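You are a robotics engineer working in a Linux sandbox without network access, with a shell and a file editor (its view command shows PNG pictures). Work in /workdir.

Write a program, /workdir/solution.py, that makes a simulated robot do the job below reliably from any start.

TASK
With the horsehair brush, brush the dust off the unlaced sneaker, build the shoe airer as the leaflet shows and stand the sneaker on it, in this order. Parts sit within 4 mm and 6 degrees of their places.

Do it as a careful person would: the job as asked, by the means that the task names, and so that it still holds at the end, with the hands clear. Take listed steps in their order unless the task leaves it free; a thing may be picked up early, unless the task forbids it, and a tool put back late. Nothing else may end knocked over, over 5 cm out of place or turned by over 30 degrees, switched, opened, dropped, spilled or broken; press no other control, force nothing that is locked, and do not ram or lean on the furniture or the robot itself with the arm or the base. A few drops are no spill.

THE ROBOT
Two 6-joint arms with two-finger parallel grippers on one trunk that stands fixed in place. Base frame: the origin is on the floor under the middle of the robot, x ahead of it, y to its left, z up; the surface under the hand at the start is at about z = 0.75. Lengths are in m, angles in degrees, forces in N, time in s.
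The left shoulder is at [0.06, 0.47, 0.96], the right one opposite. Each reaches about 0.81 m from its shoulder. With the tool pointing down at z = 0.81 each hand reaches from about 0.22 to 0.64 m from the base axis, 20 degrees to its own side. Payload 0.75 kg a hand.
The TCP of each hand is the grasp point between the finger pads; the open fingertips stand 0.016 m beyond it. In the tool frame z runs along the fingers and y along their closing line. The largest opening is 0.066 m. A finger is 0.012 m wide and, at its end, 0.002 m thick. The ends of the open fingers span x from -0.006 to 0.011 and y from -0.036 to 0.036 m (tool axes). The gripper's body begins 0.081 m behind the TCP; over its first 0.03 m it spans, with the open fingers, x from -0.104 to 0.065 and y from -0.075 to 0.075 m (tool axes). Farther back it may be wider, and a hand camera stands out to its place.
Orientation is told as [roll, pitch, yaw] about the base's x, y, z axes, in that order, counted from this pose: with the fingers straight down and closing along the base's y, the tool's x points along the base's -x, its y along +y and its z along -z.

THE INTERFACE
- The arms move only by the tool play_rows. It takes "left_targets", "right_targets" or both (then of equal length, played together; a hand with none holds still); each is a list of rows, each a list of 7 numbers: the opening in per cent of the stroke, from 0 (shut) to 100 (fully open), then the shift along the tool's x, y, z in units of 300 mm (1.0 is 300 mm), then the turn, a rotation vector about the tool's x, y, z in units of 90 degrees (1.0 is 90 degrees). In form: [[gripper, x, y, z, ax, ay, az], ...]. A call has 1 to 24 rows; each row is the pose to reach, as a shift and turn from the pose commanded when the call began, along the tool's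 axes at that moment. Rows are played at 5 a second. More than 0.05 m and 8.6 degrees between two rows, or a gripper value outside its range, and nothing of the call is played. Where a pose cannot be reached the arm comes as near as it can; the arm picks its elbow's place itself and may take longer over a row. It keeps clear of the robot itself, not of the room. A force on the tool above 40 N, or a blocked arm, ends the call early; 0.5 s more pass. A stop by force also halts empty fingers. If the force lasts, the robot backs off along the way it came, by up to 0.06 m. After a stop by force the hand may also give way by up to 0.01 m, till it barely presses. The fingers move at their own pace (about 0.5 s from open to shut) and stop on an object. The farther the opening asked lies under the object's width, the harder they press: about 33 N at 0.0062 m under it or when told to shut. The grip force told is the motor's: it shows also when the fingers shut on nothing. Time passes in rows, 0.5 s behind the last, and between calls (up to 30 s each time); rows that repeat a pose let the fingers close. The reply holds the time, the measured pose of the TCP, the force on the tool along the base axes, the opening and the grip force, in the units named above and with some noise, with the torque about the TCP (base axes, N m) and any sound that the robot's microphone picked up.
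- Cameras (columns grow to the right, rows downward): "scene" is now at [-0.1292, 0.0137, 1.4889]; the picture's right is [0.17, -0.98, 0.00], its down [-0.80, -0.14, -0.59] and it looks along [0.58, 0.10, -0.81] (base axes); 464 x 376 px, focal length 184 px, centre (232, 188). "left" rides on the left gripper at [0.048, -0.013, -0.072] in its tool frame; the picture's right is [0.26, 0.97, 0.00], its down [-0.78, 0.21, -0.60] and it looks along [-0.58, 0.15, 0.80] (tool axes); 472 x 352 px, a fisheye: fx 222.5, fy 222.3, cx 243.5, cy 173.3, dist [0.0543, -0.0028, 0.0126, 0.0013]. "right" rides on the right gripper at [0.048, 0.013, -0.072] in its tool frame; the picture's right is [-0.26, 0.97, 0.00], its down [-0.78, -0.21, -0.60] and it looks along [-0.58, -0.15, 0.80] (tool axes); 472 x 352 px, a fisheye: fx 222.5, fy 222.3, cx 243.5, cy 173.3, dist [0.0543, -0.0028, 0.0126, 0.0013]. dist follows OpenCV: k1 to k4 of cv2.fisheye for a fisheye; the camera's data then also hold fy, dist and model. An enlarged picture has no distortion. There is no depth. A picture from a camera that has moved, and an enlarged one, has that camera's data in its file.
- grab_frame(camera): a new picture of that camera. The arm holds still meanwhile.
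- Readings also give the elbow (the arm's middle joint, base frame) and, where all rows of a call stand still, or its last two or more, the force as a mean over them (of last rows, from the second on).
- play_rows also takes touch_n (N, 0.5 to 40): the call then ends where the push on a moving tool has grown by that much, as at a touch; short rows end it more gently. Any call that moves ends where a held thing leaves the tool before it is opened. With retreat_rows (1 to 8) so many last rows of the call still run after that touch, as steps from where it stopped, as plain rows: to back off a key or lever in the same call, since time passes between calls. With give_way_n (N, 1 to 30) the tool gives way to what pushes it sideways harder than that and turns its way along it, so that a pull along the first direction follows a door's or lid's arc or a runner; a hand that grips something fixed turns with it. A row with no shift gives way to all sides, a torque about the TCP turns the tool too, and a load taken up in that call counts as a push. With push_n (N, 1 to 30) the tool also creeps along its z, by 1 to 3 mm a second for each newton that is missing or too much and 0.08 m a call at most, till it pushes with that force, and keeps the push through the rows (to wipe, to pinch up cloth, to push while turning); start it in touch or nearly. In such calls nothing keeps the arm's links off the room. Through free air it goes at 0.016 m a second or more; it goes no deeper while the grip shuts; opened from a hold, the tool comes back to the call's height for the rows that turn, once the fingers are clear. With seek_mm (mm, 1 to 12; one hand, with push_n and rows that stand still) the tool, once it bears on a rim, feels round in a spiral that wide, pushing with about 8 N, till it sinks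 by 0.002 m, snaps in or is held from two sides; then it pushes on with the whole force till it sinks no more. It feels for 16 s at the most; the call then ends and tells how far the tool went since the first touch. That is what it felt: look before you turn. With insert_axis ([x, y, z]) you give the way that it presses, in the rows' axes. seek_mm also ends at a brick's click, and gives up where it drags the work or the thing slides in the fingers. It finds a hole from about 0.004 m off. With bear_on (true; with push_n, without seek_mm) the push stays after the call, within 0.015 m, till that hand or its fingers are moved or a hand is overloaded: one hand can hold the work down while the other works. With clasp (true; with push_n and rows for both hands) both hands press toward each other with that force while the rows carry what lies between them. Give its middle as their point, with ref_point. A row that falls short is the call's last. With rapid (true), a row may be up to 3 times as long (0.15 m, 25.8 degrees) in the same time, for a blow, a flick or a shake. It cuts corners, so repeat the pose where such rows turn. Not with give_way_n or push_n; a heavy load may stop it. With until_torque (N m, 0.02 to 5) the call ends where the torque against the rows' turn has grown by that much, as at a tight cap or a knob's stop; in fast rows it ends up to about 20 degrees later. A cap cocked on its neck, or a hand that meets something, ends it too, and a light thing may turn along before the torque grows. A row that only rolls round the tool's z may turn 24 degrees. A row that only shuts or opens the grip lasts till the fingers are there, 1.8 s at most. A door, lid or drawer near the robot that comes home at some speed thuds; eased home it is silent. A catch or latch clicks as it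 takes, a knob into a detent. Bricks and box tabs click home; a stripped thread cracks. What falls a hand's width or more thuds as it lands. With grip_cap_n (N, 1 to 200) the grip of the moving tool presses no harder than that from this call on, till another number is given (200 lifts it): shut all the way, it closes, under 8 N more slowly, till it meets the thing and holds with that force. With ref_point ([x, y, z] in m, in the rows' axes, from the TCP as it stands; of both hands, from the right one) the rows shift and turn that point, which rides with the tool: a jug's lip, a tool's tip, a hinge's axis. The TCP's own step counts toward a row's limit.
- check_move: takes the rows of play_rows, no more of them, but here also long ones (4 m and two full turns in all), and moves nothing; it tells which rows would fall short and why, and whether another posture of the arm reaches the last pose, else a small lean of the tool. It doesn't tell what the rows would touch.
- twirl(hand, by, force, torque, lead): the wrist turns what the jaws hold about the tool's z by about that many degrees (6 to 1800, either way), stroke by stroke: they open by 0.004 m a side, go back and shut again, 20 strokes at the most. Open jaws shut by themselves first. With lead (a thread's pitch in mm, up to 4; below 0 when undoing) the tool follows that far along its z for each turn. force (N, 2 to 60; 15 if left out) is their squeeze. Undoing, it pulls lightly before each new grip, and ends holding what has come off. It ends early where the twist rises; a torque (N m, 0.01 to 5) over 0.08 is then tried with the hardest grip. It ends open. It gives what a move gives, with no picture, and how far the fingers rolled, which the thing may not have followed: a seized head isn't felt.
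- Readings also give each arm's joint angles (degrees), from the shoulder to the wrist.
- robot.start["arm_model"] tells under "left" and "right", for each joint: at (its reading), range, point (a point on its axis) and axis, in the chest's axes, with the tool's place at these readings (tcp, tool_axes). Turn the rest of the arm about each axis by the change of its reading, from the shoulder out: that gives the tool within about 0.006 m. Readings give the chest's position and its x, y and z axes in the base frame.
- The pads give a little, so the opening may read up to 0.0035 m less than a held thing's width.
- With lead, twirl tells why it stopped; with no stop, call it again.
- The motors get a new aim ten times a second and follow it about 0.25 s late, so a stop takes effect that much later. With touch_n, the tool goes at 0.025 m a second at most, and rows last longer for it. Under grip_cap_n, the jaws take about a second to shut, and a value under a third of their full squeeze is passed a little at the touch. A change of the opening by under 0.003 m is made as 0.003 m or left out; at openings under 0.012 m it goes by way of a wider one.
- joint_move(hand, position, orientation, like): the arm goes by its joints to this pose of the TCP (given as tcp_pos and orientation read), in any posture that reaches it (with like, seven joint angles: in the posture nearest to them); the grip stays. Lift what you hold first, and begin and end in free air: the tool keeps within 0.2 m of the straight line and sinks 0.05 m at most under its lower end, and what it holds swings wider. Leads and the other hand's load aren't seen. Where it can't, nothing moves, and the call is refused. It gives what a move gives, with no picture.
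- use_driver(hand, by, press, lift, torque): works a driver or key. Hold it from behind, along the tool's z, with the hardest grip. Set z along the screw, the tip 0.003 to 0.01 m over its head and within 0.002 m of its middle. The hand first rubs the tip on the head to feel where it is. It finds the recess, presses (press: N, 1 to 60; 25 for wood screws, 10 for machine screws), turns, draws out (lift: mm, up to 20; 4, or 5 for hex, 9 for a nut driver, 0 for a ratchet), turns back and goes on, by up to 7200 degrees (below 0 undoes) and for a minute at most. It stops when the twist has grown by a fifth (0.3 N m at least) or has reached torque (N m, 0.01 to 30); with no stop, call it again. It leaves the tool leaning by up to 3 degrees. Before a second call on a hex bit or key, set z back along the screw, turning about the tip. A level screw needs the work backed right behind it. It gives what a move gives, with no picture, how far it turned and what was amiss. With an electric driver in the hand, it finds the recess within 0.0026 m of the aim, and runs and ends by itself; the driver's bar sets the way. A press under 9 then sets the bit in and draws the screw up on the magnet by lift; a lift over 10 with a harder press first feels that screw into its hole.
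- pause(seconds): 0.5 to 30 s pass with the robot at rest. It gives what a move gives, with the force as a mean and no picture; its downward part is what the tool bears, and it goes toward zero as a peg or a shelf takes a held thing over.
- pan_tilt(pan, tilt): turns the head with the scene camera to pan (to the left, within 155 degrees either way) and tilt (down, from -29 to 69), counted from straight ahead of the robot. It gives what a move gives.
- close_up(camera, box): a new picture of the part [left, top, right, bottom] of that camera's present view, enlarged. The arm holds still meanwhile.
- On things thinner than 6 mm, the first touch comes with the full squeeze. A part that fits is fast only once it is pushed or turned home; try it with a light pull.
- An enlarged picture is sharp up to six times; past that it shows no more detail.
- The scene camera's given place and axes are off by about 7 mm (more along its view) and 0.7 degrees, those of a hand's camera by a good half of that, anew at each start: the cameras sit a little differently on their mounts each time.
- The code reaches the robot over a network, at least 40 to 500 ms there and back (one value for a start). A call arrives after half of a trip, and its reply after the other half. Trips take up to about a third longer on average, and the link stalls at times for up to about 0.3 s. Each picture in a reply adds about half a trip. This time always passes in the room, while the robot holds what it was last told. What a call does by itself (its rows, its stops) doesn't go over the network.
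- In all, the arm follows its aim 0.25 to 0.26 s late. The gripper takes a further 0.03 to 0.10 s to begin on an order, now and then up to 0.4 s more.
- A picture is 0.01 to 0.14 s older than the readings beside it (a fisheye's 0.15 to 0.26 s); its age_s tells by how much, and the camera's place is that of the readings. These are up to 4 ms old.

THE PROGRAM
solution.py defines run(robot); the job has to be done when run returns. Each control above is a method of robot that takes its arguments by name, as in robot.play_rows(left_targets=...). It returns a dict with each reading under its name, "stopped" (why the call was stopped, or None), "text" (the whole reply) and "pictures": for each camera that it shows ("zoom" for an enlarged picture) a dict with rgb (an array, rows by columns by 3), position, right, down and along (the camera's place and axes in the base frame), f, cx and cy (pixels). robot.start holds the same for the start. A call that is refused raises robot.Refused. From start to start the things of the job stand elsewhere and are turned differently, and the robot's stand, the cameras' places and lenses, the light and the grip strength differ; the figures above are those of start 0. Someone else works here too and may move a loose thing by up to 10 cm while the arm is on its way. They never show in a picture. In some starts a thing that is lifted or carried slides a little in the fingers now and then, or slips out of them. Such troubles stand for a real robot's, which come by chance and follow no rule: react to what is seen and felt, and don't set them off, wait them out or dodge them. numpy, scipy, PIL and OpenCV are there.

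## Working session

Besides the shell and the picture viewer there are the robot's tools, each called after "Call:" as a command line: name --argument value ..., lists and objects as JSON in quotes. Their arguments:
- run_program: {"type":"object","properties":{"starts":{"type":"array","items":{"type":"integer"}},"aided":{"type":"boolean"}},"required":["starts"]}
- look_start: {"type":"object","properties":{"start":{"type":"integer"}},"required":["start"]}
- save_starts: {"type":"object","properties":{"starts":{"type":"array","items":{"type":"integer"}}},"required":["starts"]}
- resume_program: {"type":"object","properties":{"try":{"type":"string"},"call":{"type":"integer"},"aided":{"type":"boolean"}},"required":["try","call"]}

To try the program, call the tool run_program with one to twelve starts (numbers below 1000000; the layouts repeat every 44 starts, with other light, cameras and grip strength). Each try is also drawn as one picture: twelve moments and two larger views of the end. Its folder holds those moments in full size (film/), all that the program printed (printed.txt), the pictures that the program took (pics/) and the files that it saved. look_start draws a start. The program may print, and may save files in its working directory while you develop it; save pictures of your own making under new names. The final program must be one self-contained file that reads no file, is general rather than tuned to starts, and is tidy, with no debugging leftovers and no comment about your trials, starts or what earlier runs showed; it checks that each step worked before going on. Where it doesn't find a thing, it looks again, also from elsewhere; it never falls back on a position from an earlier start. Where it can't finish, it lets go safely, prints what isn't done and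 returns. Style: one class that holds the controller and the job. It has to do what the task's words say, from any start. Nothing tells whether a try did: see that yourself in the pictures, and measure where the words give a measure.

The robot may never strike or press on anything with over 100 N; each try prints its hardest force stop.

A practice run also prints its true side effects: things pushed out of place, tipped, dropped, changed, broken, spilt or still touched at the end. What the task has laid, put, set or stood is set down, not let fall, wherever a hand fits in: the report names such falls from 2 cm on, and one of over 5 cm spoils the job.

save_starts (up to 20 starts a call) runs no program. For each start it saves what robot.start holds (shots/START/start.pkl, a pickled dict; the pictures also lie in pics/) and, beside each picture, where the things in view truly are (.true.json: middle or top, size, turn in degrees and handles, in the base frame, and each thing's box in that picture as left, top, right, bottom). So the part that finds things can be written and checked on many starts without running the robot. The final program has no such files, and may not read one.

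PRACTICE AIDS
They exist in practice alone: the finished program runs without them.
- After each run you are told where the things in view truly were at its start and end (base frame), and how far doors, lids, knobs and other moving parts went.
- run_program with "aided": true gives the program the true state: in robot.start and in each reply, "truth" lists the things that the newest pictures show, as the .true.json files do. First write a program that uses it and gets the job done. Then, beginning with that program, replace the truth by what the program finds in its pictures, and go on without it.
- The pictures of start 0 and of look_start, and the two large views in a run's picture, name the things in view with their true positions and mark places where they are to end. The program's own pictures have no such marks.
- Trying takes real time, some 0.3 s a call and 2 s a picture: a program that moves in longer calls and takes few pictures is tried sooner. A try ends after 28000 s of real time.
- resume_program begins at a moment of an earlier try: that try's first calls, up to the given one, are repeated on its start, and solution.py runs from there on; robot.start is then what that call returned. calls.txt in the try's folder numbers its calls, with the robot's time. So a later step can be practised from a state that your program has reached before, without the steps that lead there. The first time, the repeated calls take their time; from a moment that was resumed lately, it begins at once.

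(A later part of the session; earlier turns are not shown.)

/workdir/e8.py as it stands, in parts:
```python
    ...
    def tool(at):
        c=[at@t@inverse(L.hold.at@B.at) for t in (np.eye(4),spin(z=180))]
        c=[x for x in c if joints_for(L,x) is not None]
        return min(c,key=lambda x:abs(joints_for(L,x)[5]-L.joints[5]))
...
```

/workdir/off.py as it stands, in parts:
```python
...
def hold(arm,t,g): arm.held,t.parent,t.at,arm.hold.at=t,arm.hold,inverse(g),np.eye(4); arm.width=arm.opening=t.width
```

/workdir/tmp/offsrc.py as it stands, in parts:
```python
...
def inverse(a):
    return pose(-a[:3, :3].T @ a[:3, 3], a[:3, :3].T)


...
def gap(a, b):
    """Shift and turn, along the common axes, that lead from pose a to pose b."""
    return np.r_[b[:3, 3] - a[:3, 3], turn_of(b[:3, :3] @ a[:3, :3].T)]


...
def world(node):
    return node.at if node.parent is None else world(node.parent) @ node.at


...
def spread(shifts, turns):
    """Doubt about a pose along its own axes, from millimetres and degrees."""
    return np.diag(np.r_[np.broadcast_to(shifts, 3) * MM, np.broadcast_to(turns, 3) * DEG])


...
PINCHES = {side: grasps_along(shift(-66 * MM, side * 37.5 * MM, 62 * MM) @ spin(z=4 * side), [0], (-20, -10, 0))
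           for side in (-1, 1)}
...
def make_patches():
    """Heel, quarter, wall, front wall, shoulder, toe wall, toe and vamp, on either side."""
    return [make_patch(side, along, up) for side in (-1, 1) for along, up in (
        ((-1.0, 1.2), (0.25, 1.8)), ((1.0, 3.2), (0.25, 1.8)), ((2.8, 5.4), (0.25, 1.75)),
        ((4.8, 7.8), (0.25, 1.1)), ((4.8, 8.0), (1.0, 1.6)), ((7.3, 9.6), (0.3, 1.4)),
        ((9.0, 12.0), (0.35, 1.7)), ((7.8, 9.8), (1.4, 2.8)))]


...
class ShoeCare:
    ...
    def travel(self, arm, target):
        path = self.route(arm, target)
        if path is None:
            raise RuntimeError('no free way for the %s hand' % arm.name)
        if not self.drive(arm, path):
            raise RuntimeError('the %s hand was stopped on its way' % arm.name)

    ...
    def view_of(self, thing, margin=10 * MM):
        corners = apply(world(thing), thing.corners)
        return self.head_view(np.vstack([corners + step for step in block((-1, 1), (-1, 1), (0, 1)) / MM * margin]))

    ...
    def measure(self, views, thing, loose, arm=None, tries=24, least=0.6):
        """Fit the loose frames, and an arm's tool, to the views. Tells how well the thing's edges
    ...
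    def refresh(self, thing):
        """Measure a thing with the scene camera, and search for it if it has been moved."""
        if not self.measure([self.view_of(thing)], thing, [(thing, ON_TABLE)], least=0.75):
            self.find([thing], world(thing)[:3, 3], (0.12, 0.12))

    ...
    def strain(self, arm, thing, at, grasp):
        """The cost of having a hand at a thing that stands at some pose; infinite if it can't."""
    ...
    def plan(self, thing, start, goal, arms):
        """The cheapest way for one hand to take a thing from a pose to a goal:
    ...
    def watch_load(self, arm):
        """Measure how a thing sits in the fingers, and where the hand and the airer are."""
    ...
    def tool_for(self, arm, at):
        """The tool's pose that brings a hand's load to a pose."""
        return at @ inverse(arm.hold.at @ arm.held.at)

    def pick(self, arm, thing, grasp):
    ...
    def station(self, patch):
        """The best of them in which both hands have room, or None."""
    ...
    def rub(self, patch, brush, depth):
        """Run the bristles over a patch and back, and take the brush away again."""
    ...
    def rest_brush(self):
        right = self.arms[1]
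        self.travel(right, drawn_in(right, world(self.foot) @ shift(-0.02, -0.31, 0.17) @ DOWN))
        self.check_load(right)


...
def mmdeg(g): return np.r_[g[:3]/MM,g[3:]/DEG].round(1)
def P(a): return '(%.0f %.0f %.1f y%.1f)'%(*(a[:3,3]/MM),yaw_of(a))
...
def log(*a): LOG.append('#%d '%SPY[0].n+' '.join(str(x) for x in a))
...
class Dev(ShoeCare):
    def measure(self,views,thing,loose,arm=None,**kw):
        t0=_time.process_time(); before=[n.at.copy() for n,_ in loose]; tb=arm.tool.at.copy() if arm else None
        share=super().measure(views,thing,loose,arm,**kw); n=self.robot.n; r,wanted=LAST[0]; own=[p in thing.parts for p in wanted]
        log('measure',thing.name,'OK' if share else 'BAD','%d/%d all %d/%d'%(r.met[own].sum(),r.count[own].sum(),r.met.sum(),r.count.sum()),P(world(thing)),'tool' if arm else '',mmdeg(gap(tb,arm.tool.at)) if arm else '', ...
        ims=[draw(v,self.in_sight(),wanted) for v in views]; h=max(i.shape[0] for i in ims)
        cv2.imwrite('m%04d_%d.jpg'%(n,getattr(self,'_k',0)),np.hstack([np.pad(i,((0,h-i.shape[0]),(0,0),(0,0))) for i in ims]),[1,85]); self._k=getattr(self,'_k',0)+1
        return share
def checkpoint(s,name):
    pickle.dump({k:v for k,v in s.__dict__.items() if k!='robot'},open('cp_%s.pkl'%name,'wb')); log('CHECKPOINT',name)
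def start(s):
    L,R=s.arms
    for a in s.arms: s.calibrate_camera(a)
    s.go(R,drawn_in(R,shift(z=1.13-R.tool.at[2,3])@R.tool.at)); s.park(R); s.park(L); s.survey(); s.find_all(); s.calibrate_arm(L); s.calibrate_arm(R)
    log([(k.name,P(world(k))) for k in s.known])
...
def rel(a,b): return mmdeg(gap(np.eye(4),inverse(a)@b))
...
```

```bash
cd /workdir && cat src/i_handle.py src/j_brush.py wrap.py mk.sh
```

```text
    # ------------------------------------------------------------ planning

    def strain(self, arm, thing, at, grasp):
        """The cost of having a hand at a thing that stands at some pose; infinite if it can't."""
        tool = at @ grasp
        joints = joints_for(arm, tool)
        if joints is None or joints_for(arm, shift(z=0.03) @ tool) is None:
            return math.inf
        before, thing.at = thing.at, at if thing.parent is None else inverse(world(thing.parent)) @ at
        room = self.clearance(arm, joints, thing.gape, [self.table, self.board] + thing.parts, 15 * MM)
        thing.at = before
        if room < 2 * MM:
            return math.inf
        return 30 * MM / room + max(0, stretch(arm, tool) - 0.57) / 0.02 + abs(joints[5]) / 2

    def plan(self, thing, start, goal, arms):
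        """The cheapest way for one hand to take a thing from a pose to a goal:
        its cost, the arm, the grasp and the thing's turn in the goal."""
        best = (math.inf, None, None, None)
        for arm, (cost, grasp) in itertools.product(arms, sorted(thing.grasps, key=lambda g: g[0])):
            if cost + 4 < best[0]:
                cost += self.strain(arm, thing, start, grasp)
                for yaw in thing.turns:
                    if cost + 2 < best[0]:
                        total = cost + self.strain(arm, thing, goal @ spin(z=yaw), grasp)
                        total += norm(turn_of(goal @ spin(z=yaw) @ inverse(start))) / 3
                        best = min(best, (total, arm, grasp, spin(z=yaw)), key=lambda way: way[0])
        return best

    # ------------------------------------------------------------ handling

    def watch(self, arm, thing):
        """Measure a thing that a hand is about to take."""
        view = self.view_of(thing, 40 * MM) if thing is self.sneaker else self.hand_view(arm)
        if not self.measure([view], thing, [(thing, spread([2, 2, 1], [1, 1, 1.5]))], arm):
            raise RuntimeError('the %s is not where it was' % thing.name)

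    def watch_load(self, arm):
        """Measure how a thing sits in the fingers, and where the hand and the airer are."""
        thing = arm.held
        self.check_load(arm)
        views = [] if thing is self.sneaker else [self.hand_view(arm)]
        views.append(self.view_of(thing, 30 * MM))
        loose = [(arm.hold, thing.play), (self.foot, spread([1, 1, 0], [0, 0, 0.4]))]
        if not self.measure(views, thing, loose, arm):
            raise RuntimeError('the %s has shifted in the fingers' % thing.name)

    def check_load(self, arm):
        if abs(arm.width - arm.held.width) > 5 * MM:
            raise RuntimeError('the %s is not in the fingers' % arm.held.name)

    def tool_for(self, arm, at):
        """The tool's pose that brings a hand's load to a pose."""
        return at @ inverse(arm.hold.at @ arm.held.at)

    def pick(self, arm, thing, grasp):
        arm.opening = thing.gape
        self.travel(arm, drawn_in(arm, shift(z=thing.depth + 0.03) @ world(thing) @ grasp))
        self.watch(arm, thing)
        self.go(arm, shift(z=thing.depth + 0.008) @ world(thing) @ grasp, pace=10 * MM)
        self.watch(arm, thing)
        self.feel(arm, world(thing) @ grasp)
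        if norm(gap(arm.tool.at, world(thing) @ grasp)[:3]) > 6 * MM:
            raise RuntimeError('the fingers met something beside the %s' % thing.name)
        self.grip(arm, 0, 2)
        arm.held, thing.parent, thing.at, arm.hold.at = thing, arm.hold, inverse(grasp), np.eye(4)
        self.check_load(arm)
        self.go(arm, drawn_in(arm, shift(z=0.03) @ arm.tool.at), pace=8 * MM)

    def put(self, arm, goal, mouth):
        """Lower the load onto a goal whose mouth is so high, and let go once it is down."""
        thing = arm.held

        def above(height):
            return shift(z=height) @ goal() @ inverse(arm.hold.at @ thing.at)

        self.travel(arm, drawn_in(arm, above(mouth + 0.025)))
        for _ in range(5):
            self.watch_load(arm)
            self.go(arm, above(mouth + 0.008), pace=8 * MM)
            self.watch_load(arm)
            log('  before', misplaced(thing, goal()) / MM, mmdeg(gap(goal(), world(thing))))
            self.feel(arm, above(-2 * MM))
            self.watch_load(arm)
            log('  after', misplaced(thing, goal()) / MM, mmdeg(gap(goal(), world(thing))), arm.force)
            if misplaced(thing, goal())[2] < 4 * MM:
                return self.release(arm)
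            self.go(arm, drawn_in(arm, shift(z=0.02) @ arm.tool.at), pace=8 * MM)
        raise RuntimeError('the %s does not go into its place' % thing.name)

    def release(self, arm):
        thing, arm.held = arm.held, None
        attach(thing, None)
        self.grip(arm, thing.gape, 3)
        self.go(arm, drawn_in(arm, shift(z=0.045) @ arm.tool.at), pace=10 * MM)

    # ------------------------------------------------------------ the airer

    def slot(self, k):
        return world(self.foot) @ shift((2 * k - 1) * SLOT_X, 0, SLOT_FLOOR)

    def notch(self, k):
        """Where a bar lies in a pair of notches."""
        near, far = (apply(world(side), np.r_[0, NOTCHES[k]] * MM) for side in self.sides)
        return pose((near + far) / 2) @ spin(z=math.atan2(*(far - near)[1::-1]) / DEG)


    # ------------------------------------------------------------ brushing

    def brush_corners(self, at, brush, patch, depth):
        """The right tool's poses along a patch's zigzag, with the sneaker at some pose."""
        return [self.tool_for(self.arms[1], at @ shift(*point) @ brush)
                for point in patch.points - depth * patch.normals]

    def stations(self, patch):
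        """Where to hold the sneaker, low over the foot, and how to hold the brush to a patch:
        the ways that the left hand reaches, each with a cost."""
        left, middle = self.arms[0], world(self.foot)[:3, 3]
        facing = spin(z=-math.atan2(*patch.axes[1::-1, 2]) / DEG)
        for tilt, heading, x, y, z in itertools.product((0, 15), range(135, 271, 15), (-0.04, 0.03),
                                                        (-0.04, 0.03), (0.04, 0.1)):
            at = spin(y=-tilt, z=heading) @ facing
            at = shift(*middle + (x, y, z - apply(at, self.sneaker.corners)[:, 2].min())) @ at
            joints = joints_for(left, self.tool_for(left, at))
            if joints is not None:
                cost = tilt / 30 + abs(heading - 200) / 60 + 15 * z + effort(left, joints)
                for more, brush in brush_poses(patch):
                    yield cost + more, at, joints, brush

    def station(self, patch):
        """The best of them in which both hands have room, or None."""
        (left, right), best = self.arms, (math.inf, None, None)
        for cost, at, joints, brush in sorted(self.stations(patch), key=lambda way: way[0]):
            if cost + 1 > best[0]:
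                break
            corners = self.brush_corners(at, brush, patch, 0)
            ends = [corners[k] for k in {*patch.points.argmin(0), *patch.points.argmax(0)}]
            ends.append(shift(*STAND_OFF * at[:3, :3] @ patch.axes[:, 2]) @ corners[0])
            postures = list(itertools.takewhile(lambda q: q is not None, (joints_for(right, end) for end in ends)))
            if len(postures) < len(ends) or np.ptp(postures, axis=0).max() > 0.8:
                continue
            cost += max(effort(right, posture) for posture in postures)
            if cost < best[0] and self.clearance(left, joints, left.width) > 15 * MM:
                set_body(left, joints, left.width)
                if all(self.clearance(right, posture, right.width, self.sneaker.parts) > 12 * MM
                       for posture in postures):
                    best = (cost, at, brush)
                set_body(left, left.joints, left.width)
        return best[1:] if best[0] < math.inf else None

    def rub(self, patch, brush, depth):
        """Run the bristles over a patch and back, and take the brush away again."""
        right, at = self.arms[1], world(self.sneaker)
        away = shift(*STAND_OFF * at[:3, :3] @ patch.axes[:, 2])
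        self.travel(right, away @ self.brush_corners(at, brush, patch, 0)[0])
        self.check_load(right)
        self.measure([self.view_of(self.brush, 30 * MM)], self.brush, [], right)
        corners = self.brush_corners(at, brush, patch, depth)
        if not self.go(right, *corners, *corners[::-1], away @ corners[0], pace=18 * MM):
            raise RuntimeError('the brush has caught on the sneaker')
        self.rest_brush()

    def rest_brush(self):
        right = self.arms[1]
        self.travel(right, drawn_in(right, world(self.foot) @ shift(-0.02, -0.31, 0.17) @ DOWN))
        self.check_load(right)


# ======== dev wrapper
import pickle, traceback, time as _time
np.set_printoptions(precision=2,suppress=True,linewidth=200)
def mmdeg(g): return np.r_[g[:3]/MM,g[3:]/DEG].round(1)
def P(a): return '(%.0f %.0f %.1f y%.1f)'%(*(a[:3,3]/MM),yaw_of(a))
class Spy:
    def __init__(s,robot): s._r=robot; s.start=robot.start; s.Refused=robot.Refused; s.log=[('start',{},robot.start)]; s.n=0
    def __getattr__(s,name):
        def f(**kw):
            r=getattr(s._r,name)(**kw); s.log.append((name,kw,r)); s.n+=1
            if r.get('stopped'): log('STOP',r['stopped'][:150])
            return r
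        return f
LOG=[]; SPY=[None]
def log(*a): LOG.append('#%d '%SPY[0].n+' '.join(str(x) for x in a))
def truth(r):
    T={}
    for x in r.get('truth') or []: T.setdefault(x['name'],[]).append(x)
    return T
def draw(view,things,wanted=None,s=2,gamma=.7):
    im=(255*(view.rgb[:,:,::-1]/255.)**gamma).astype(np.uint8); im=cv2.resize(im,None,fx=s,fy=s,interpolation=cv2.INTER_CUBIC)
    e=visible_edges(view,things,wanted or things)
    if len(e.points):
      for p,c in zip(project(view,e.points)[0],e.contrast):
        x,y=np.round((p+.5)*s-.5).astype(int); im[y:y+2,x:x+2]=(0,0,255) if norm(c)>.2 else (255,255,0)
    return im
_fit=fit; LAST=[None]
def fit(views,things,wanted,free,tries=1):
    r=_fit(views,things,wanted,free,tries); LAST[0]=(r,wanted); return r
class Dev(ShoeCare):
    def measure(self,views,thing,loose,arm=None,**kw):
        t0=_time.process_time(); before=[n.at.copy() for n,_ in loose]; tb=arm.tool.at.copy() if arm else None
        share=super().measure(views,thing,loose,arm,**kw); n=self.robot.n; r,wanted=LAST[0]; own=[p in thing.parts for p in wanted]
        log('measure',thing.name,'OK' if share else 'BAD','%d/%d all %d/%d'%(r.met[own].sum(),r.count[own].sum(),r.met.sum(),r.count.sum()),P(world(thing)),'tool' if arm else '',mmdeg(gap(tb,arm.tool.at)) if arm else '',*['%s%s'%(getattr(x,'name',''),mmdeg(gap(b,x.at))) for b,(x,_) in zip(before,loose)][:2],'%.1fs'%(_time.process_time()-t0))
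        ims=[draw(v,self.in_sight(),wanted) for v in views]; h=max(i.shape[0] for i in ims)
        cv2.imwrite('m%04d_%d.jpg'%(n,getattr(self,'_k',0)),np.hstack([np.pad(i,((0,h-i.shape[0]),(0,0),(0,0))) for i in ims]),[1,85]); self._k=getattr(self,'_k',0)+1
        return share
def checkpoint(s,name):
    pickle.dump({k:v for k,v in s.__dict__.items() if k!='robot'},open('cp_%s.pkl'%name,'wb')); log('CHECKPOINT',name)
def start(s):
    L,R=s.arms
    for a in s.arms: s.calibrate_camera(a)
    s.go(R,drawn_in(R,shift(z=1.13-R.tool.at[2,3])@R.tool.at)); s.park(R); s.park(L); s.survey(); s.find_all(); s.calibrate_arm(L); s.calibrate_arm(R)
    log([(k.name,P(world(k))) for k in s.known])
def shot(name,*views):
    ims=[(255*(v.rgb[:,:,::-1]/255.)**.8).astype(np.uint8) for v in views]; h=max(i.shape[0] for i in ims)
    cv2.imwrite('s_%s.png'%name,np.hstack([np.pad(i,((0,h-i.shape[0]),(0,0),(0,0))) for i in ims]))
def look(s,arm,aim,d,dist,half=.12,off=(-12,0)):
    d=unit(np.array(d,float)); best=None
    for roll in range(0,360,20):
        x=unit(np.cross(d,(0,0,1.))); C=pose(aim-d*dist,np.array([x,np.cross(d,x),d]).T)@spin(z=roll)@spin(*off)
        t=C@inverse(arm.camera.at); q=joints_for(arm,t)
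        if q is None or t[2,2]>-.1: continue
        if (best is None or -t[2,2]>best[0]) and s.clearance(arm,q,arm.width)>.022: best=(-t[2,2],t)
    if not best: log('no look'); return []
    s.travel(arm,best[1]); v=s.hand_view(arm); h=np.array([472,352])*half; c=np.clip(project(v,aim)[0],h,np.array([472,352])-h)
    return [v,make_view(s.robot.close_up(camera=arm.name,box=np.r_[c-h,c+h].tolist())['pictures']['zoom'],arm.camera)]
def tru(s,name):
    for n,kw,r in s.robot.log[::-1]:
        t=truth(r).get(name)
        if t: return [{k:x[k] for k in ('centre','yaw','tilt','foot_top_z') if k in x} for x in t]
def rel(a,b): return mmdeg(gap(np.eye(4),inverse(a)@b))
def run(robot):
    spy=SPY[0]=Spy(robot)
    if 'RESUME' in globals(): s=Dev.__new__(Dev); s.__dict__.update(pickle.load(open(RESUME,'rb'))); s.robot=spy
    else: s=Dev(spy)
    try: experiment(s,truth(robot.start))
    except Exception: print(traceback.format_exc()); log(traceback.format_exc())
    finally:
        checkpoint(s,'end'); pickle.dump(spy.log,open('log.pkl','wb')); open('dev.txt','w').write('\n'.join(LOG)+'\n')
#!/bin/bash
# mk.sh [exp]  -> solution.py ; with an experiment file the dev wrapper is appended
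cd /workdir
if [ -n "$1" ]; then cat src/[a-y]_*.py wrap.py $1 > solution.py; else cat src/[a-z]_*.py > solution.py; fi
python3 -m py_compile solution.py && wc -l solution.py
```

```bash
cd /workdir && cat e10.py brs.py unwrap.py off.py e6.py dev.py replay.py
```

```text
def site(x,y,z,az,rise): return shift(x*MM,y*MM,z*MM)@spin(z=az)@spin(y=90-rise)@spin(z=90)
def tool_for(arm,at): return at@inverse(arm.hold.at@arm.held.at)
def station(s,st,az,headings=range(-200,-29,15),tilts=(0,15,30,45),verbose=False):
    L,R=s.arms; K=s.sneaker; best=(math.inf,); jl=L.joints; cands=[]
    for tilt,heading,dx,dy in itertools.product(tilts,headings,(0,.05),(0,.06)):
        S=spin(z=heading)@spin(y=-tilt)@spin(z=-az); f=world(s.foot)
        S=shift(f[0,3]+dx,f[1,3]+dy,.80-apply(S,K.shape.corners)[:,2].min())@S
        ql=joints_for(L,tool_for(L,S))
        if ql is None: continue
        for flip in (0,180):
            qs=[joints_for(R,tool_for(R,S@st@o@spin(z=flip))) for o in (shift(x=.02),shift(x=-.02),shift(z=.04))]
            if any(q is None for q in qs) or np.ptp(qs,axis=0).max()>.5: continue
            c=(tilt/30)**2+abs(ql-L.joints).max()/2+abs(qs[0]-R.joints).max()/2+.5/math.sin(qs[0][4])+.5/math.sin(ql[4])+sum(max(0,stretch(a,true_forward(a,q)[0])-.55)/.02 for a,q in ((L,ql),(R,qs[0])))
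            cands.append((c,S,flip,ql,qs,(tilt,heading,dx,dy,flip)))
    for c,S,flip,ql,qs,tag in sorted(cands,key=lambda c:c[0]):
        set_body(R,joints_for(R,PARKED['right']),R.width); a=s.clearance(L,ql,L.width); set_body(L,ql,L.width)
        b=min(s.clearance(R,q,R.width,K.parts) for q in qs) if a>.012 else 0
        set_body(L,jl,L.width); set_body(R,R.joints,R.width)
        if b>.008: log('station',tag,'%.1f'%c,'%.0f %.0f'%(a/MM,b/MM),(ql/DEG).round(),(qs[0]/DEG).round()); return S,flip
    raise RuntimeError('no station of %d'%len(cands))
RESUME='/workdir/runs/020_start3/cp_side.pkl'
def experiment(s,T):
    L,R=s.arms; K=s.sneaker; B=s.brush
    s.refresh(B); c,arm,g,tn=s.plan(B,world(B),world(B),[R]); s.pick(R,B,g); s.watch_load(R)
    rest=shift(.25,-.3,1.0)@DOWN; s.travel(R,rest); checkpoint(s,'both')
    def photo(n):
        v=s.view_of(K,.0); s.measure([v],K,[(L.hold,spread([3,3,3],[2,2,2]))],least=.3); log('hold',mmdeg(gap(np.eye(4),L.hold.at)))
        PH.append(dict(rgb=v.rgb.astype(np.uint8),f=v.f,centre=v.centre,at=inverse(world(K))@world(v.camera),tag=n)); pickle.dump(PH,open('ph.pkl','wb'))
    PH=[]
    for k,(x,y,z,az,rise,mis) in enumerate([(40,-50,42,-90,10,25),(40,-50,42,-90,10,0),(95,-34,38,-55,25,0),(-15,-47,52,-95,0,0)]):
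        st=site(x,y,z,az,rise+mis)@shift(y=-.017 if mis else 0)
        S,flip=station(s,st,az,headings=(-180,-165,-150,-135)); s.travel(L,tool_for(L,S)); photo('%d before'%k)
        T=lambda x,z: tool_for(R,world(K)@st@shift(x,0,z)@spin(z=flip))
        s.travel(R,T(0,.04)); s.measure([s.hand_view(R),s.view_of(K,.03)],B,[(R.hold,spread([2,.4,2],[.7,2,.5]))],R,least=.4)
        s.go(R,T(0,.015),pace=8*MM); l0=L.tool.at
        s.go(R,*[T(x,-.008) for x in (0,.02,-.02,.02,-.02,.02,-.02,0)],T(0,.04),pace=10*MM); log('left moved',rel(l0,L.tool.at))
        s.travel(R,rest); photo('%d after'%k)
def site(x,y,z,az,rise): return shift(x*MM,y*MM,z*MM)@spin(z=az)@spin(y=90-rise)@spin(z=90)
def tool_for(arm,at): return at@inverse(arm.hold.at@arm.held.at)
def station(s,st,az,headings=range(-200,-29,15),tilts=(0,15,30,45),verbose=False):
    L,R=s.arms; K=s.sneaker; best=(math.inf,); jl=L.joints; cands=[]
    for tilt,heading,dx,dy in itertools.product(tilts,headings,(0,.05),(0,.06)):
        S=spin(z=heading)@spin(y=-tilt)@spin(z=-az); f=world(s.foot)
        S=shift(f[0,3]+dx,f[1,3]+dy,.80-apply(S,K.shape.corners)[:,2].min())@S
        ql=joints_for(L,tool_for(L,S))
        if ql is None: continue
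        for flip in (0,180):
            qs=[joints_for(R,tool_for(R,S@st@o@spin(z=flip))) for o in (shift(x=.02),shift(x=-.02),shift(z=.04))]
            if any(q is None for q in qs) or np.ptp(qs,axis=0).max()>.5: continue
            c=(tilt/30)**2+abs(ql-L.joints).max()/2+abs(qs[0]-R.joints).max()/2+.5/math.sin(qs[0][4])+.5/math.sin(ql[4])+sum(max(0,stretch(a,true_forward(a,q)[0])-.55)/.02 for a,q in ((L,ql),(R,qs[0])))
            cands.append((c,S,flip,ql,qs,(tilt,heading,dx,dy,flip)))
    for c,S,flip,ql,qs,tag in sorted(cands,key=lambda c:c[0]):
        set_body(R,joints_for(R,PARKED['right']),R.width); a=s.clearance(L,ql,L.width); set_body(L,ql,L.width)
        b=min(s.clearance(R,q,R.width,K.parts) for q in qs) if a>.012 else 0
        set_body(L,jl,L.width); set_body(R,R.joints,R.width)
        if b>.008: log('station',tag,'%.1f'%c,'%.0f %.0f'%(a/MM,b/MM),(ql/DEG).round(),(qs[0]/DEG).round()); return S,flip
    raise RuntimeError('no station of %d'%len(cands))
from dev import *
import os
def V(s): return make_view(dict(rgb=s['rgb'],f=s['f'],cx=s['centre'][0]+.5,cy=s['centre'][1]+.5),frame(s['at'].copy()))
K=make_thing('sneaker',*SNEAKER)
def surface(v):
    h,w=v.rgb.shape[:2]; yy,xx=np.mgrid[:h:2,:w:2]; d=unit(np.c_[(np.c_[xx.ravel(),yy.ravel()]-v.centre)/v.focal,np.ones(xx.size)])@v.camera.at[:3,:3].T
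    dep,idx,_=cast(v.camera.at[:3,3],d,K.parts); P=v.camera.at[:3,3]+d*np.where(idx>=0,dep,0)[:,None]
    return cv2.resize(P.reshape(*xx.shape,3).astype(np.float32),(w,h),interpolation=cv2.INTER_NEAREST),cv2.resize((idx>=0).reshape(xx.shape).astype(np.uint8),(w,h),interpolation=cv2.INTER_NEAREST)
def diff(a,b,gain=2500,grid=True):
    va,vb=V(a),V(b); P,m=surface(va); ga,gb=[np.log(cv2.GaussianBlur(x.rgb,(0,0),1.2)+5) for x in (va,vb)]
    pts=P[m>0][::50]; A=cv2.estimateAffine2D(project(va,pts)[0].astype(np.float32),project(vb,pts)[0].astype(np.float32))[0]
    H=np.vstack([A,[0,0,1]]).astype(np.float32)
    try: H=cv2.findTransformECC(va.rgb.mean(2),vb.rgb.mean(2),H,cv2.MOTION_HOMOGRAPHY,(3,100,1e-6),cv2.erode(surface(vb)[1],np.ones((3,3))),3)[1]
    except cv2.error: print('ecc failed')
    D=cv2.warpPerspective(gb,H,m.shape[::-1],flags=cv2.INTER_LINEAR|cv2.WARP_INVERSE_MAP)-ga; D=D[...,2]; D-=np.median(D[m>0])
    im=cv2.applyColorMap(np.clip(128+D*gain,0,255).astype(np.uint8),cv2.COLORMAP_JET); src=(255*(va.rgb[:,:,::-1]/255)**.8).astype(np.uint8); im[(m==0)|(va.rgb.mean(2)<70)]=src[(m==0)|(va.rgb.mean(2)<70)]
    if grid:
        for ax,step in ((0,.045),(2,.025)):
            q=np.floor(P[...,ax]/step); e=((np.roll(q,1,0)!=q)|(np.roll(q,1,1)!=q))&(m>0); src[e]=(0,0,255) if ax==0 else (255,0,0)
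    return im,src
if __name__=='__main__':
    d=sys.argv[1] if len(sys.argv)>1 else os.popen('./last').read().strip(); PH=pickle.load(open(d+'/ph.pkl','rb'))
    r=[diff(PH[k],PH[k+1]) for k in range(0,len(PH)-1,2)]
    tile([x[0] for x in r]+([x[1] for x in r] if len(r)<5 else []),min(len(r),4))
# offline ShoeCare with things at their true places: s=world_of(layout)
import glob,json,pickle,sys,time
_src=''.join(open(f).read() for f in sorted(glob.glob('/workdir/src/[a-y]_*.py')))+open('/workdir/wrap.py').read()
open('/workdir/tmp/offsrc.py','w').write(_src); exec(compile(_src,'/workdir/tmp/offsrc.py','exec'))
class R0:
    n=0
def put_arm(s,arm,at):
    arm.joints=joints_for(arm,at); set_body(arm,arm.joints,arm.width)
def world_of(k):
    r=R0(); r.start=pickle.load(open(f'/workdir/shots/{k}/start.pkl','rb')); SPY[0]=r; s=ShoeCare(r); T={}
    for f in sorted(glob.glob(f'/workdir/shots/{k}/pics/*.true.json'),key=lambda f:'scene' not in f):
        D={}
        for t in json.load(open(f))['things']: D.setdefault(t['name'],[]).append(t)
        for n,v in D.items():
            if len(v)>len(T.get(n,[])): T[n]=v
    s.board.at=shift(*T['airer foot'][0]['centre'][:2],BOARD_TOP); s.known=[s.board,s.foot]+s.sides
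    for t,x,y in zip(s.known[1:],(0,-.05,.05),(0,.275,.275)): t.parent,t.at=s.board,shift(x,y)
    s.room.append(frame(None,s.board,KEEP_OUT))
    for ts,n,o in ((s.slats,'airer slat',90),([s.heel_stop],'heel stop',90),([s.brush],'horsehair brush',0),([s.sneaker],'unlaced sneaker',0)):
        for t,x in zip(ts,T.get(n,[])): t.at=shift(*x['centre'][:2],t.ground)@spin(z=x['yaw']+o); s.known.append(t)
    for a in s.arms: put_arm(s,a,PARKED[a.name])
    return s
def hold(arm,t,g): arm.held,t.parent,t.at,arm.hold.at=t,arm.hold,inverse(g),np.eye(4); arm.width=arm.opening=t.width
def start(s):
    L,R=s.arms
    for a in s.arms: s.calibrate_camera(a)
    s.go(R,drawn_in(R,shift(z=1.13-R.tool.at[2,3])@R.tool.at)); s.park(R); s.park(L); s.survey(); s.find_all()
    log([(k.name,P(world(k))) for k in s.known])
def experiment(s,T):
    start(s); L,R=s.arms
    for k in (1,0):
        t=s.sides[k]; s.refresh(t); c,arm,g,tn=s.plan(t,world(t),s.slot(k),s.arms); log('plan',c,arm.name,mmdeg(gap(DOWN,g)))
        s.pick(arm,t,g); s.put(arm,lambda:s.slot(k),.014); s.park(arm)
        t.parent=s.foot; t.at=inverse(world(s.foot))@s.slot(k); s.measure([s.view_of(s.foot)],t,[(t,spread([.5,1,2],[.5,2,.2])),(s.foot,ON_TABLE)])
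    for t,k in ((s.slats[0],5),(s.slats[1],4)):
        t=max([x for x in s.slats if x.parent is None],key=lambda x:x.at[1,3])
        s.refresh(t); c,arm,g,tn=s.plan(t,world(t),s.notch(k),s.arms); log('plan',c,arm.name,mmdeg(gap(DOWN,g)))
        s.pick(arm,t,g); s.put(arm,lambda:s.notch(k)@tn,.012); s.park(arm); attach(t,s.foot); s.measure([s.view_of(s.foot)],t,[(t,spread([2,1,2],[.5,1,.5])),(s.foot,ON_TABLE)]); log(mmdeg(gap(s.notch(k)@tn,world(t))))
import glob,pickle,sys,time
for _f in sorted(glob.glob('/workdir/src/[a-f]_*.py')): exec(compile(open(_f).read(),_f,'exec'))
np.set_printoptions(precision=2,suppress=True,linewidth=220)
def log(run): return pickle.load(open(f'/workdir/runs/{run}/log.pkl','rb'))
def allpics(L): return [(i,k,p) for i,(n,kw,r) in enumerate(L) for k,p in r['pictures'].items()]
def truth(r):
    T={}
    for x in r.get('truth') or []: T.setdefault(x['name'],[]).append(x)
    return T
def mmdeg(g): return np.r_[g[:3]/MM,g[3:]/DEG]
def draw(view,things,wanted=None,s=2,gamma=.7,box=None):
    im=(255*(view.rgb[:,:,::-1]/255.)**gamma).astype(np.uint8); im=cv2.resize(im,None,fx=s,fy=s,interpolation=cv2.INTER_CUBIC)
    e=visible_edges(view,things,wanted or things); px=project(view,e.points)[0]
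    for p,c in zip(px,e.contrast):
        x,y=np.round((p+.5)*s-.5).astype(int); im[y:y+2,x:x+2]=(0,0,255) if norm(c)>.2 else (255,255,0)
    return im if box is None else im[int(box[1]*s):int(box[3]*s),int(box[0]*s):int(box[2]*s)]
def tile(ims,cols,out='/workdir/tmp/a.png'):
    h=max(i.shape[0] for i in ims); w=max(i.shape[1] for i in ims); rows=(len(ims)+cols-1)//cols
    M=np.zeros((rows*h,cols*w,3),np.uint8)
    for k,i in enumerate(ims):
        r,c=divmod(k,cols); M[r*h:r*h+i.shape[0],c*w:c*w+i.shape[1]]=i
    cv2.imwrite(out,M)
# replay.py run exp [snippet]: feed a run's logged replies to the present code
import sys,pickle,glob,os
run_,exp=sys.argv[1:3]
src=''.join(open(f).read() for f in sorted(glob.glob('/workdir/src/[a-y]_*.py')))+open('/workdir/wrap.py').read()+open('/workdir/'+exp).read()
open('/workdir/tmp/replayed.py','w').write(src); exec(compile(src,'/workdir/tmp/replayed.py','exec'))
LG=pickle.load(open(f'/workdir/runs/{run_}/log.pkl','rb'))
class End(Exception): pass
class Fake:
    Refused=KeyError
    def __init__(s): s.start=LG[0][2]; s.i=0
    def __getattr__(s,name):
        def f(**kw):
            s.i+=1
            if s.i>=len(LG) or s.i>STOP or LG[s.i][0]!=name: raise End('log ends/diverges at %d: %s'%(s.i,name))
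            return LG[s.i][2]
        return f
STOP=int(os.environ.get('STOP',1e9))
os.makedirs('/workdir/tmp/rp',exist_ok=True); os.chdir('/workdir/tmp/rp'); [os.remove(f) for f in glob.glob('*')]
if os.environ.get('PRE'): exec(os.environ['PRE'])
spy=SPY[0]=Spy(Fake()); s=Dev(spy)
try: experiment(s,truth(LG[0][2]))
except End as e: print(e)
except Exception: print(traceback.format_exc()[-900:])
print('\n'.join(LOG[-int(os.environ.get('N',30)):]))
if len(sys.argv)>3: exec(sys.argv[3])
```

View /workdir/start0/pics/000_scene.png

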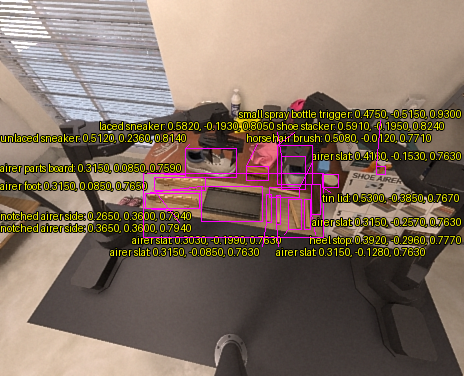

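```bash
cd /workdir && cat > pho.py <<'EOF'
PH=[]
def photo(s,n):
    K=s.sneaker; L=s.arms[0]
    v=s.view_of(K,.0); s.measure([v],K,[(L.hold,spread([2,2,2],[1.5,1.5,1.5]))],least=.3); log('hold',mmdeg(gap(np.eye(4),L.hold.at)))
    PH.append(dict(rgb=v.rgb.astype(np.uint8),f=v.f,centre=v.centre,at=inverse(world(K))@world(v.camera),tag=n)); pickle.dump(PH,open('ph.pkl','wb'))
EOF
cat > e11x.py <<'EOF'
def experiment(s,T):
    start(s); L,R=s.arms; K=s.sneaker; B=s.brush; checkpoint(s,'start')
    s.refresh(B); c,arm,g,tn=s.plan(B,world(B),world(B),[R]); s.brush_home=world(B); s.pick(R,B,g); s.watch_load(R); s.rest_brush()
    s.refresh(K); ways=[]
    for side in (-1,1):
        for c,g in PINCHES[side]:
            ways.append((c+s.strain(L,K,world(K),g),side,g))
    log([(round(w[0],1),w[1]) for w in ways]); c,side,g=min(ways,key=lambda w:w[0])
    s.pick(L,K,g); s.watch_load(L); s.side=side; checkpoint(s,'both')
    for k,patch in enumerate(p for p in make_patches() if p.side==-side):
        t0=_time.process_time(); st=s.station(patch); log('station',k,st and P(st[0]),'%.1fs'%(_time.process_time()-t0))
        if not st: continue
        at,brush=st; s.travel(L,s.tool_for(L,at)); photo(s,'%d before'%k); l0=L.tool.at
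        s.rub(patch,brush,.008); log('left moved',rel(l0,L.tool.at)); photo(s,'%d after'%k)
    checkpoint(s,'side1')
EOF
cat pho.py e11x.py > e11.py && ./mk.sh e11.py
```

```text
1312 solution.py
```

Call:
run_program --starts '[3]' --aided true

```text
start 3: the program ran to its end; ended at 436 s after 151 calls; force stops 0; side effects: sneaker is still touched; picture: runs/022_start3/film.png
truly, at the start (base frame, m): horsehair brush middle [0.49, -0.107, 0.771], turned -72.0 degrees; unlaced sneaker middle [0.524, 0.118, 0.814], turned -86.0 degrees; notched airer side middle [0.265, 0.26, 0.794], turned -90.0 degrees; notched airer side middle [0.365, 0.26, 0.794], turned -90.0 degrees; heel stop middle [0.315, -0.4, 0.777], turned -90.0 degrees; airer slat middle [0.315, -0.357, 0.763], turned -90.0 degrees; airer slat middle [0.304, -0.314, 0.763], turned -94.0 degrees; airer slat middle [0.315, -0.271, 0.763], turned -90.0 degrees; airer slat middle [0.315, -0.228, 0.763], turned -90.0 degrees; airer slat middle [0.315, -0.185, 0.763], turned -90.0 degrees; airer foot middle [0.315, -0.015, 0.765], turned -90.0 degrees; airer parts board middle [0.315, -0.015, 0.759], turned -90.0 degrees; shoe stacker middle [0.591, -0.295, 0.824], turned -92.0 degrees; laced sneaker middle [0.582, -0.293, 0.805], turned 6.0 degrees; tin lid middle [0.53, -0.485, 0.767], turned -80.0 degrees; polish tin middle [0.53, -0.485, 0.759], turned -80.0 degrees
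truly, at the end (base frame, m): horsehair brush middle [0.295, -0.326, 0.908], turned -179.0 degrees; unlaced sneaker middle [0.346, -0.055, 0.858], turned -112.0 degrees; notched airer side middle [0.265, 0.26, 0.794], turned -90.0 degrees; notched airer side middle [0.365, 0.26, 0.794], turned -90.0 degrees; heel stop middle [0.315, -0.4, 0.777], turned -90.0 degrees; airer slat middle [0.315, -0.357, 0.763], turned -90.0 degrees; airer slat middle [0.304, -0.314, 0.763], turned -94.0 degrees; airer slat middle [0.315, -0.271, 0.763], turned -90.0 degrees; airer slat middle [0.315, -0.228, 0.763], turned -90.0 degrees; airer slat middle [0.315, -0.185, 0.763], turned -90.0 degrees; airer foot middle [0.315, -0.015, 0.765], turned -90.0 degrees; airer parts board middle [0.315, -0.015, 0.759], turned -90.0 degrees; shoe stacker middle [0.591, -0.295, 0.824], turned -92.0 degrees; laced sneaker middle [0.582, -0.293, 0.805], turned 6.0 degrees; tin lid middle [0.53, -0.485, 0.767], turned -80.0 degrees; microfibre cloth middle [0.67, -0.147, 0.762], its own corners [[0.602, -0.201, 0.757], [0.682, -0.085, 0.768], [0.786, -0.124, 0.752], [0.646, -0.059, 0.768]], 44% lying open
truly, parts that move: small spray bottle trigger turns from 0 (shut) to 20 (open) degrees: -0 at the start, -0 to -0 on the way, -0 at the end
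```

```bash
cd /workdir && cut -c1-200 runs/022_start3/dev.txt && ./py unwrap.py runs/022_start3
```

```text
#17 measure foot OK 1083/1132 all 1685/1794 (312 -21 756.0 y0.1)   board[1.9 4.5 0.  0.  0.  0.2] [ 0.4 -1.1 -1.9  0.4 -0.1 -0.1] 0.7s
#24 measure foot OK 322/397 all 840/976 (312 -21 756.0 y0.1) tool [-0.7 -4.3  3.3  1.5 -1.5 -3.6] 0.5s
#26 measure foot OK 505/585 all 897/1036 (312 -21 756.0 y0.1) tool [-1.1 -0.2  2.3 -0.  -0.1 -0.1] 0.4s
#29 measure foot OK 248/258 all 530/640 (312 -21 756.0 y0.1) tool [ 1.   0.3 -2.  -0.4  0.4 -0. ] 0.3s
#33 measure foot OK 305/364 all 839/950 (312 -21 756.0 y0.1) tool [-3.  -2.2  4.1 -0.2 -1.   1.6] 0.4s
#35 measure foot OK 552/596 all 972/1115 (312 -21 756.0 y0.1) tool [ 0.6 -1.4 -1.7 -0.2  0.  -0.1] 0.4s
#38 measure foot OK 258/285 all 530/624 (312 -21 756.0 y0.1) tool [-0.9  2.  -0.8 -0.1 -0.2 -0.1] 0.3s
#40 [('board', '(312 -21 756.0 y0.2)'), ('foot', '(312 -21 756.0 y0.1)'), ('side', '(261 254 756.0 y0.1)'), ('side', '(362 255 756.0 y0.1)'), ('slat', '(301 -320 756.0 y176.2)'), ('slat', '(313 -234 7
#40 CHECKPOINT start
#41 measure brush OK 109/133 all 661/714 (486 -112 750.0 y108.2)   brush[ 0.   0.1  0.   0.   0.  -0. ] 0.1s
#44 measure brush OK 74/87 all 541/669 (488 -113 751.5 y107.6) tool [-1.2 -3.3 -0.9  0.2  0.6  0.1] brush[ 1.5 -0.8  1.5 -1.2 -0.7 -0.6] 0.2s
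#46 measure brush OK 65/92 all 470/561 (488 -113 752.3 y107.5) tool [ 0.4  0.2 -1.2  0.2 -0.   0. ] brush[ 0.1 -0.6  0.7 -0.6 -0.4 -0.1] 0.3s
#51 measure brush OK 109/189 all 943/1089 (485 -115 773.9 y107.7) tool [-0.7 -0.6 -2.6  0.2 -0.1  0. ] [-0.8  0.4 -1.3  0.7 -0.7 -0.2] foot[-0.  -0.1  0.   0.   0.  -0. ] 0.4s
#54 measure sneaker OK 211/341 all 572/720 (521 111 750.0 y-85.6)   sneaker[-0.3  0.   0.   0.   0.  -0.2] 0.2s
#54 [(np.float64(5.1), -1), (np.float64(5.1), -1), (np.float64(9.7), -1), (np.float64(9.3), -1), (inf, -1), (inf, -1), (np.float64(5.0), 1), (np.float64(5.2), 1), (np.float64(9.6), 1), (np.float64(9.4
#57 measure sneaker OK 211/343 all 496/664 (521 111 751.4 y-85.2) tool [-1.8 -0.6 -1.9  0.3 -0.1  0.1] sneaker[-0.3  0.6  1.4  0.5 -0.9  0.4] 0.2s
#59 measure sneaker OK 218/342 all 507/665 (521 111 752.0 y-85.1) tool [ 0.1 -0.1 -0.1  0.2 -0.1 -0. ] sneaker[-0.3  0.1  0.7  0.2 -0.2  0.1] 0.2s
#63 measure sneaker OK 186/317 all 399/564 (510 116 776.3 y-88.3) tool [-0.9 -0.9  0.8  0.   0.1 -0.1] [-0.7 -0.2 -2.5  2.9 -0.3  1.9] foot[0.5 0.1 0.  0.  0.  0. ] 0.2s
#63 CHECKPOINT both
#63 station 0 (342 -61 818.8 y-2.4) 3.1s
#66 measure sneaker OK 90/133 all 854/1061 (341 -64 829.7 y-3.6)   [ 2.3  4.   1.3  2.7  0.3 -0. ] 0.3s
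#66 hold [ 1.6  3.8 -1.2  5.7 -0.   1.9]
#69 measure brush OK 27/45 all 586/709 (167 -105 905.2 y87.8) tool [-1.5  0.2 -0.5  0.   0.2  0.5] 0.3s
#74 left moved [-1.1  2.4  5.9 -0.6  0.  -0.4]
#75 measure sneaker OK 93/128 all 846/1053 (343 -61 823.3 y-2.9)   [-0.2 -0.1  0.6  0.5  0.1 -0.3] 0.3s
#75 hold [ 1.4  3.6 -0.6  6.2  0.   1.6]
#75 station 1 (342 -61 813.6 y-52.6) 3.9s
#77 measure sneaker OK 203/297 all 720/959 (344 -64 815.8 y-52.9)   [-1.1 -1.2  2.2 -1.5  0.1  0.3] 0.3s
#77 hold [0.3 2.4 1.5 4.7 0.2 1.9]
#79 measure brush OK 14/16 all 379/469 (205 -37 877.6 y86.0) tool [-1.7  0.5 -0.9  0.1  0.1 -0. ] 0.4s
#85 left moved [ 2.1  3.   4.9 -0.2  0.4 -0.1]
#86 measure sneaker OK 205/297 all 818/1051 (344 -61 809.0 y-53.0)   [-0.3  0.5  0.7  0.2  0.2  0. ] 0.3s
#86 hold [0.  3.  2.2 4.9 0.4 2. ]
#86 station 2 (342 -61 810.3 y-69.4) 3.1s
#88 measure sneaker OK 198/351 all 555/844 (342 -64 816.6 y-69.6)   [ 0.  -0.3 -0.2  0.2 -0.1  0. ] 0.3s
#88 hold [0.  2.7 2.  5.1 0.3 2. ]
#91 measure brush OK 22/41 all 376/534 (233 -51 867.0 y87.1) tool [ 0.1 -0.2 -0.1 -0.1 -0.   0.2] 0.4s
#99 left moved [ 4.   3.3  4.9  0.1  0.6 -0.3]
#100 measure sneaker OK 198/349 all 629/907 (342 -60 809.6 y-69.4)   [-0.4  0.1  0.2  0.1  0.2 -0.1] 0.4s
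#100 hold [-0.4  2.8  2.2  5.2  0.5  1.9]
#100 station 3 (342 -61 808.6 y-76.7) 3.5s
#102 measure sneaker OK 212/354 all 524/786 (342 -65 816.7 y-76.9)   [-0.1 -0.1 -0.4  0.  -0.1  0. ] 0.3s
#102 hold [-0.4  2.7  1.8  5.2  0.4  2. ]
#104 measure brush OK 15/20 all 253/379 (250 -105 860.2 y86.4) tool [-0.4  0.9 -0.3 -0.1  0.   0. ] 0.3s
#110 left moved [ 4.1  3.5  4.1  0.1  0.4 -0.7]
#111 measure sneaker OK 203/356 all 561/828 (343 -61 810.5 y-76.4)   [-0.  -0.   0.3  0.3  0.3 -0.2] 0.4s
#111 hold [-0.5  2.7  2.1  5.5  0.7  1.7]
#111 station 4 (342 -61 795.0 y-85.5) 1.2s
#113 measure sneaker OK 224/364 all 642/919 (339 -64 801.0 y-85.6)   [-0.1 -1.3 -0.7 -0.6 -0.  -0. ] 0.2s
#113 hold [-0.6  1.4  1.4  4.9  0.7  1.7]
#115 measure brush BAD 0/0 all 183/284 (234 -101 866.9 y84.9) tool [ 0.  0.  0. -0.  0. -0.] 0.4s
#120 left moved [3.9 0.1 4.9 0.2 0.6 0. ]
#121 measure sneaker OK 224/363 all 760/1041 (338 -60 793.2 y-85.9)   [-0.2 -0.  -0.1 -0.2  1.1  0.5] 0.3s
#121 hold [-0.9  1.3  1.4  4.7  1.8  2.1]
#121 station 5 (342 -61 817.9 y-105.0) 1.9s
#123 measure sneaker OK 181/340 all 444/632 (346 -62 826.0 y-105.7)   [-1.  -0.1 -2.1  0.1 -0.   0.6] 0.2s
#123 hold [-1.9  1.3 -0.7  4.8  1.8  2.7]
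#125 measure brush BAD 1/1 all 294/430 (243 -163 897.1 y86.5) tool [ 0.  0.  0. -0. -0. -0.] 0.2s
#130 left moved [ 4.6  1.4  4.   0.2  0.2 -0.8]
#131 measure sneaker OK 173/330 all 420/608 (347 -59 820.2 y-105.2)   [-0.3 -0.7 -0.9 -0.1  0.8  0.1] 0.3s
#131 hold [-2.1  0.5 -1.7  4.7  2.6  2.8]
#131 station 6 (342 9 855.0 y-128.3) 1.6s
#133 measure sneaker OK 155/355 all 452/695 (340 7 854.7 y-128.4)   [-0.6  0.7  1.8 -0.   1.  -0.6] 0.3s
#133 hold [-2.8  1.2  0.1  4.7  3.6  2.1]
#136 measure brush BAD 0/0 all 166/226 (214 -131 899.0 y99.9) tool [ 0.  0.  0. -0. -0. -0.] 0.2s
#141 left moved [ 4.  -0.3  2.2  0.2 -0.  -0.2]
#142 measure sneaker OK 168/355 all 473/704 (343 13 848.6 y-128.3)   [-0.   0.5  0.7  0.8  2.6 -0.3] 0.3s
#142 hold [-2.8  1.8  0.9  5.5  6.2  1.8]
#142 station 7 (342 -61 795.0 y-111.1) 1.1s
#144 measure sneaker OK 219/378 all 648/935 (340 -64 805.0 y-111.7)   [ 0.5 -0.4 -1.4  0.1 -0.9  0.2] 0.3s
#144 hold [-2.2  1.4 -0.5  5.6  5.3  2.1]
#146 measure brush BAD 44/100 all 547/718 (237 -180 896.1 y80.0) tool [ 0.  0.  0.  0.  0. -0.] 0.3s
#150 left moved [ 3.  -1.4  4.8  0.3  0.2 -0.1]
#151 measure sneaker OK 215/374 all 785/1056 (340 -62 798.5 y-111.7)   [-0.1 -0.1 -0.5 -0.5  0.8  0.2] 0.4s
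#151 hold [-2.3  1.3 -1.   5.1  6.1  2.2]
#151 CHECKPOINT side1
#151 CHECKPOINT end
```

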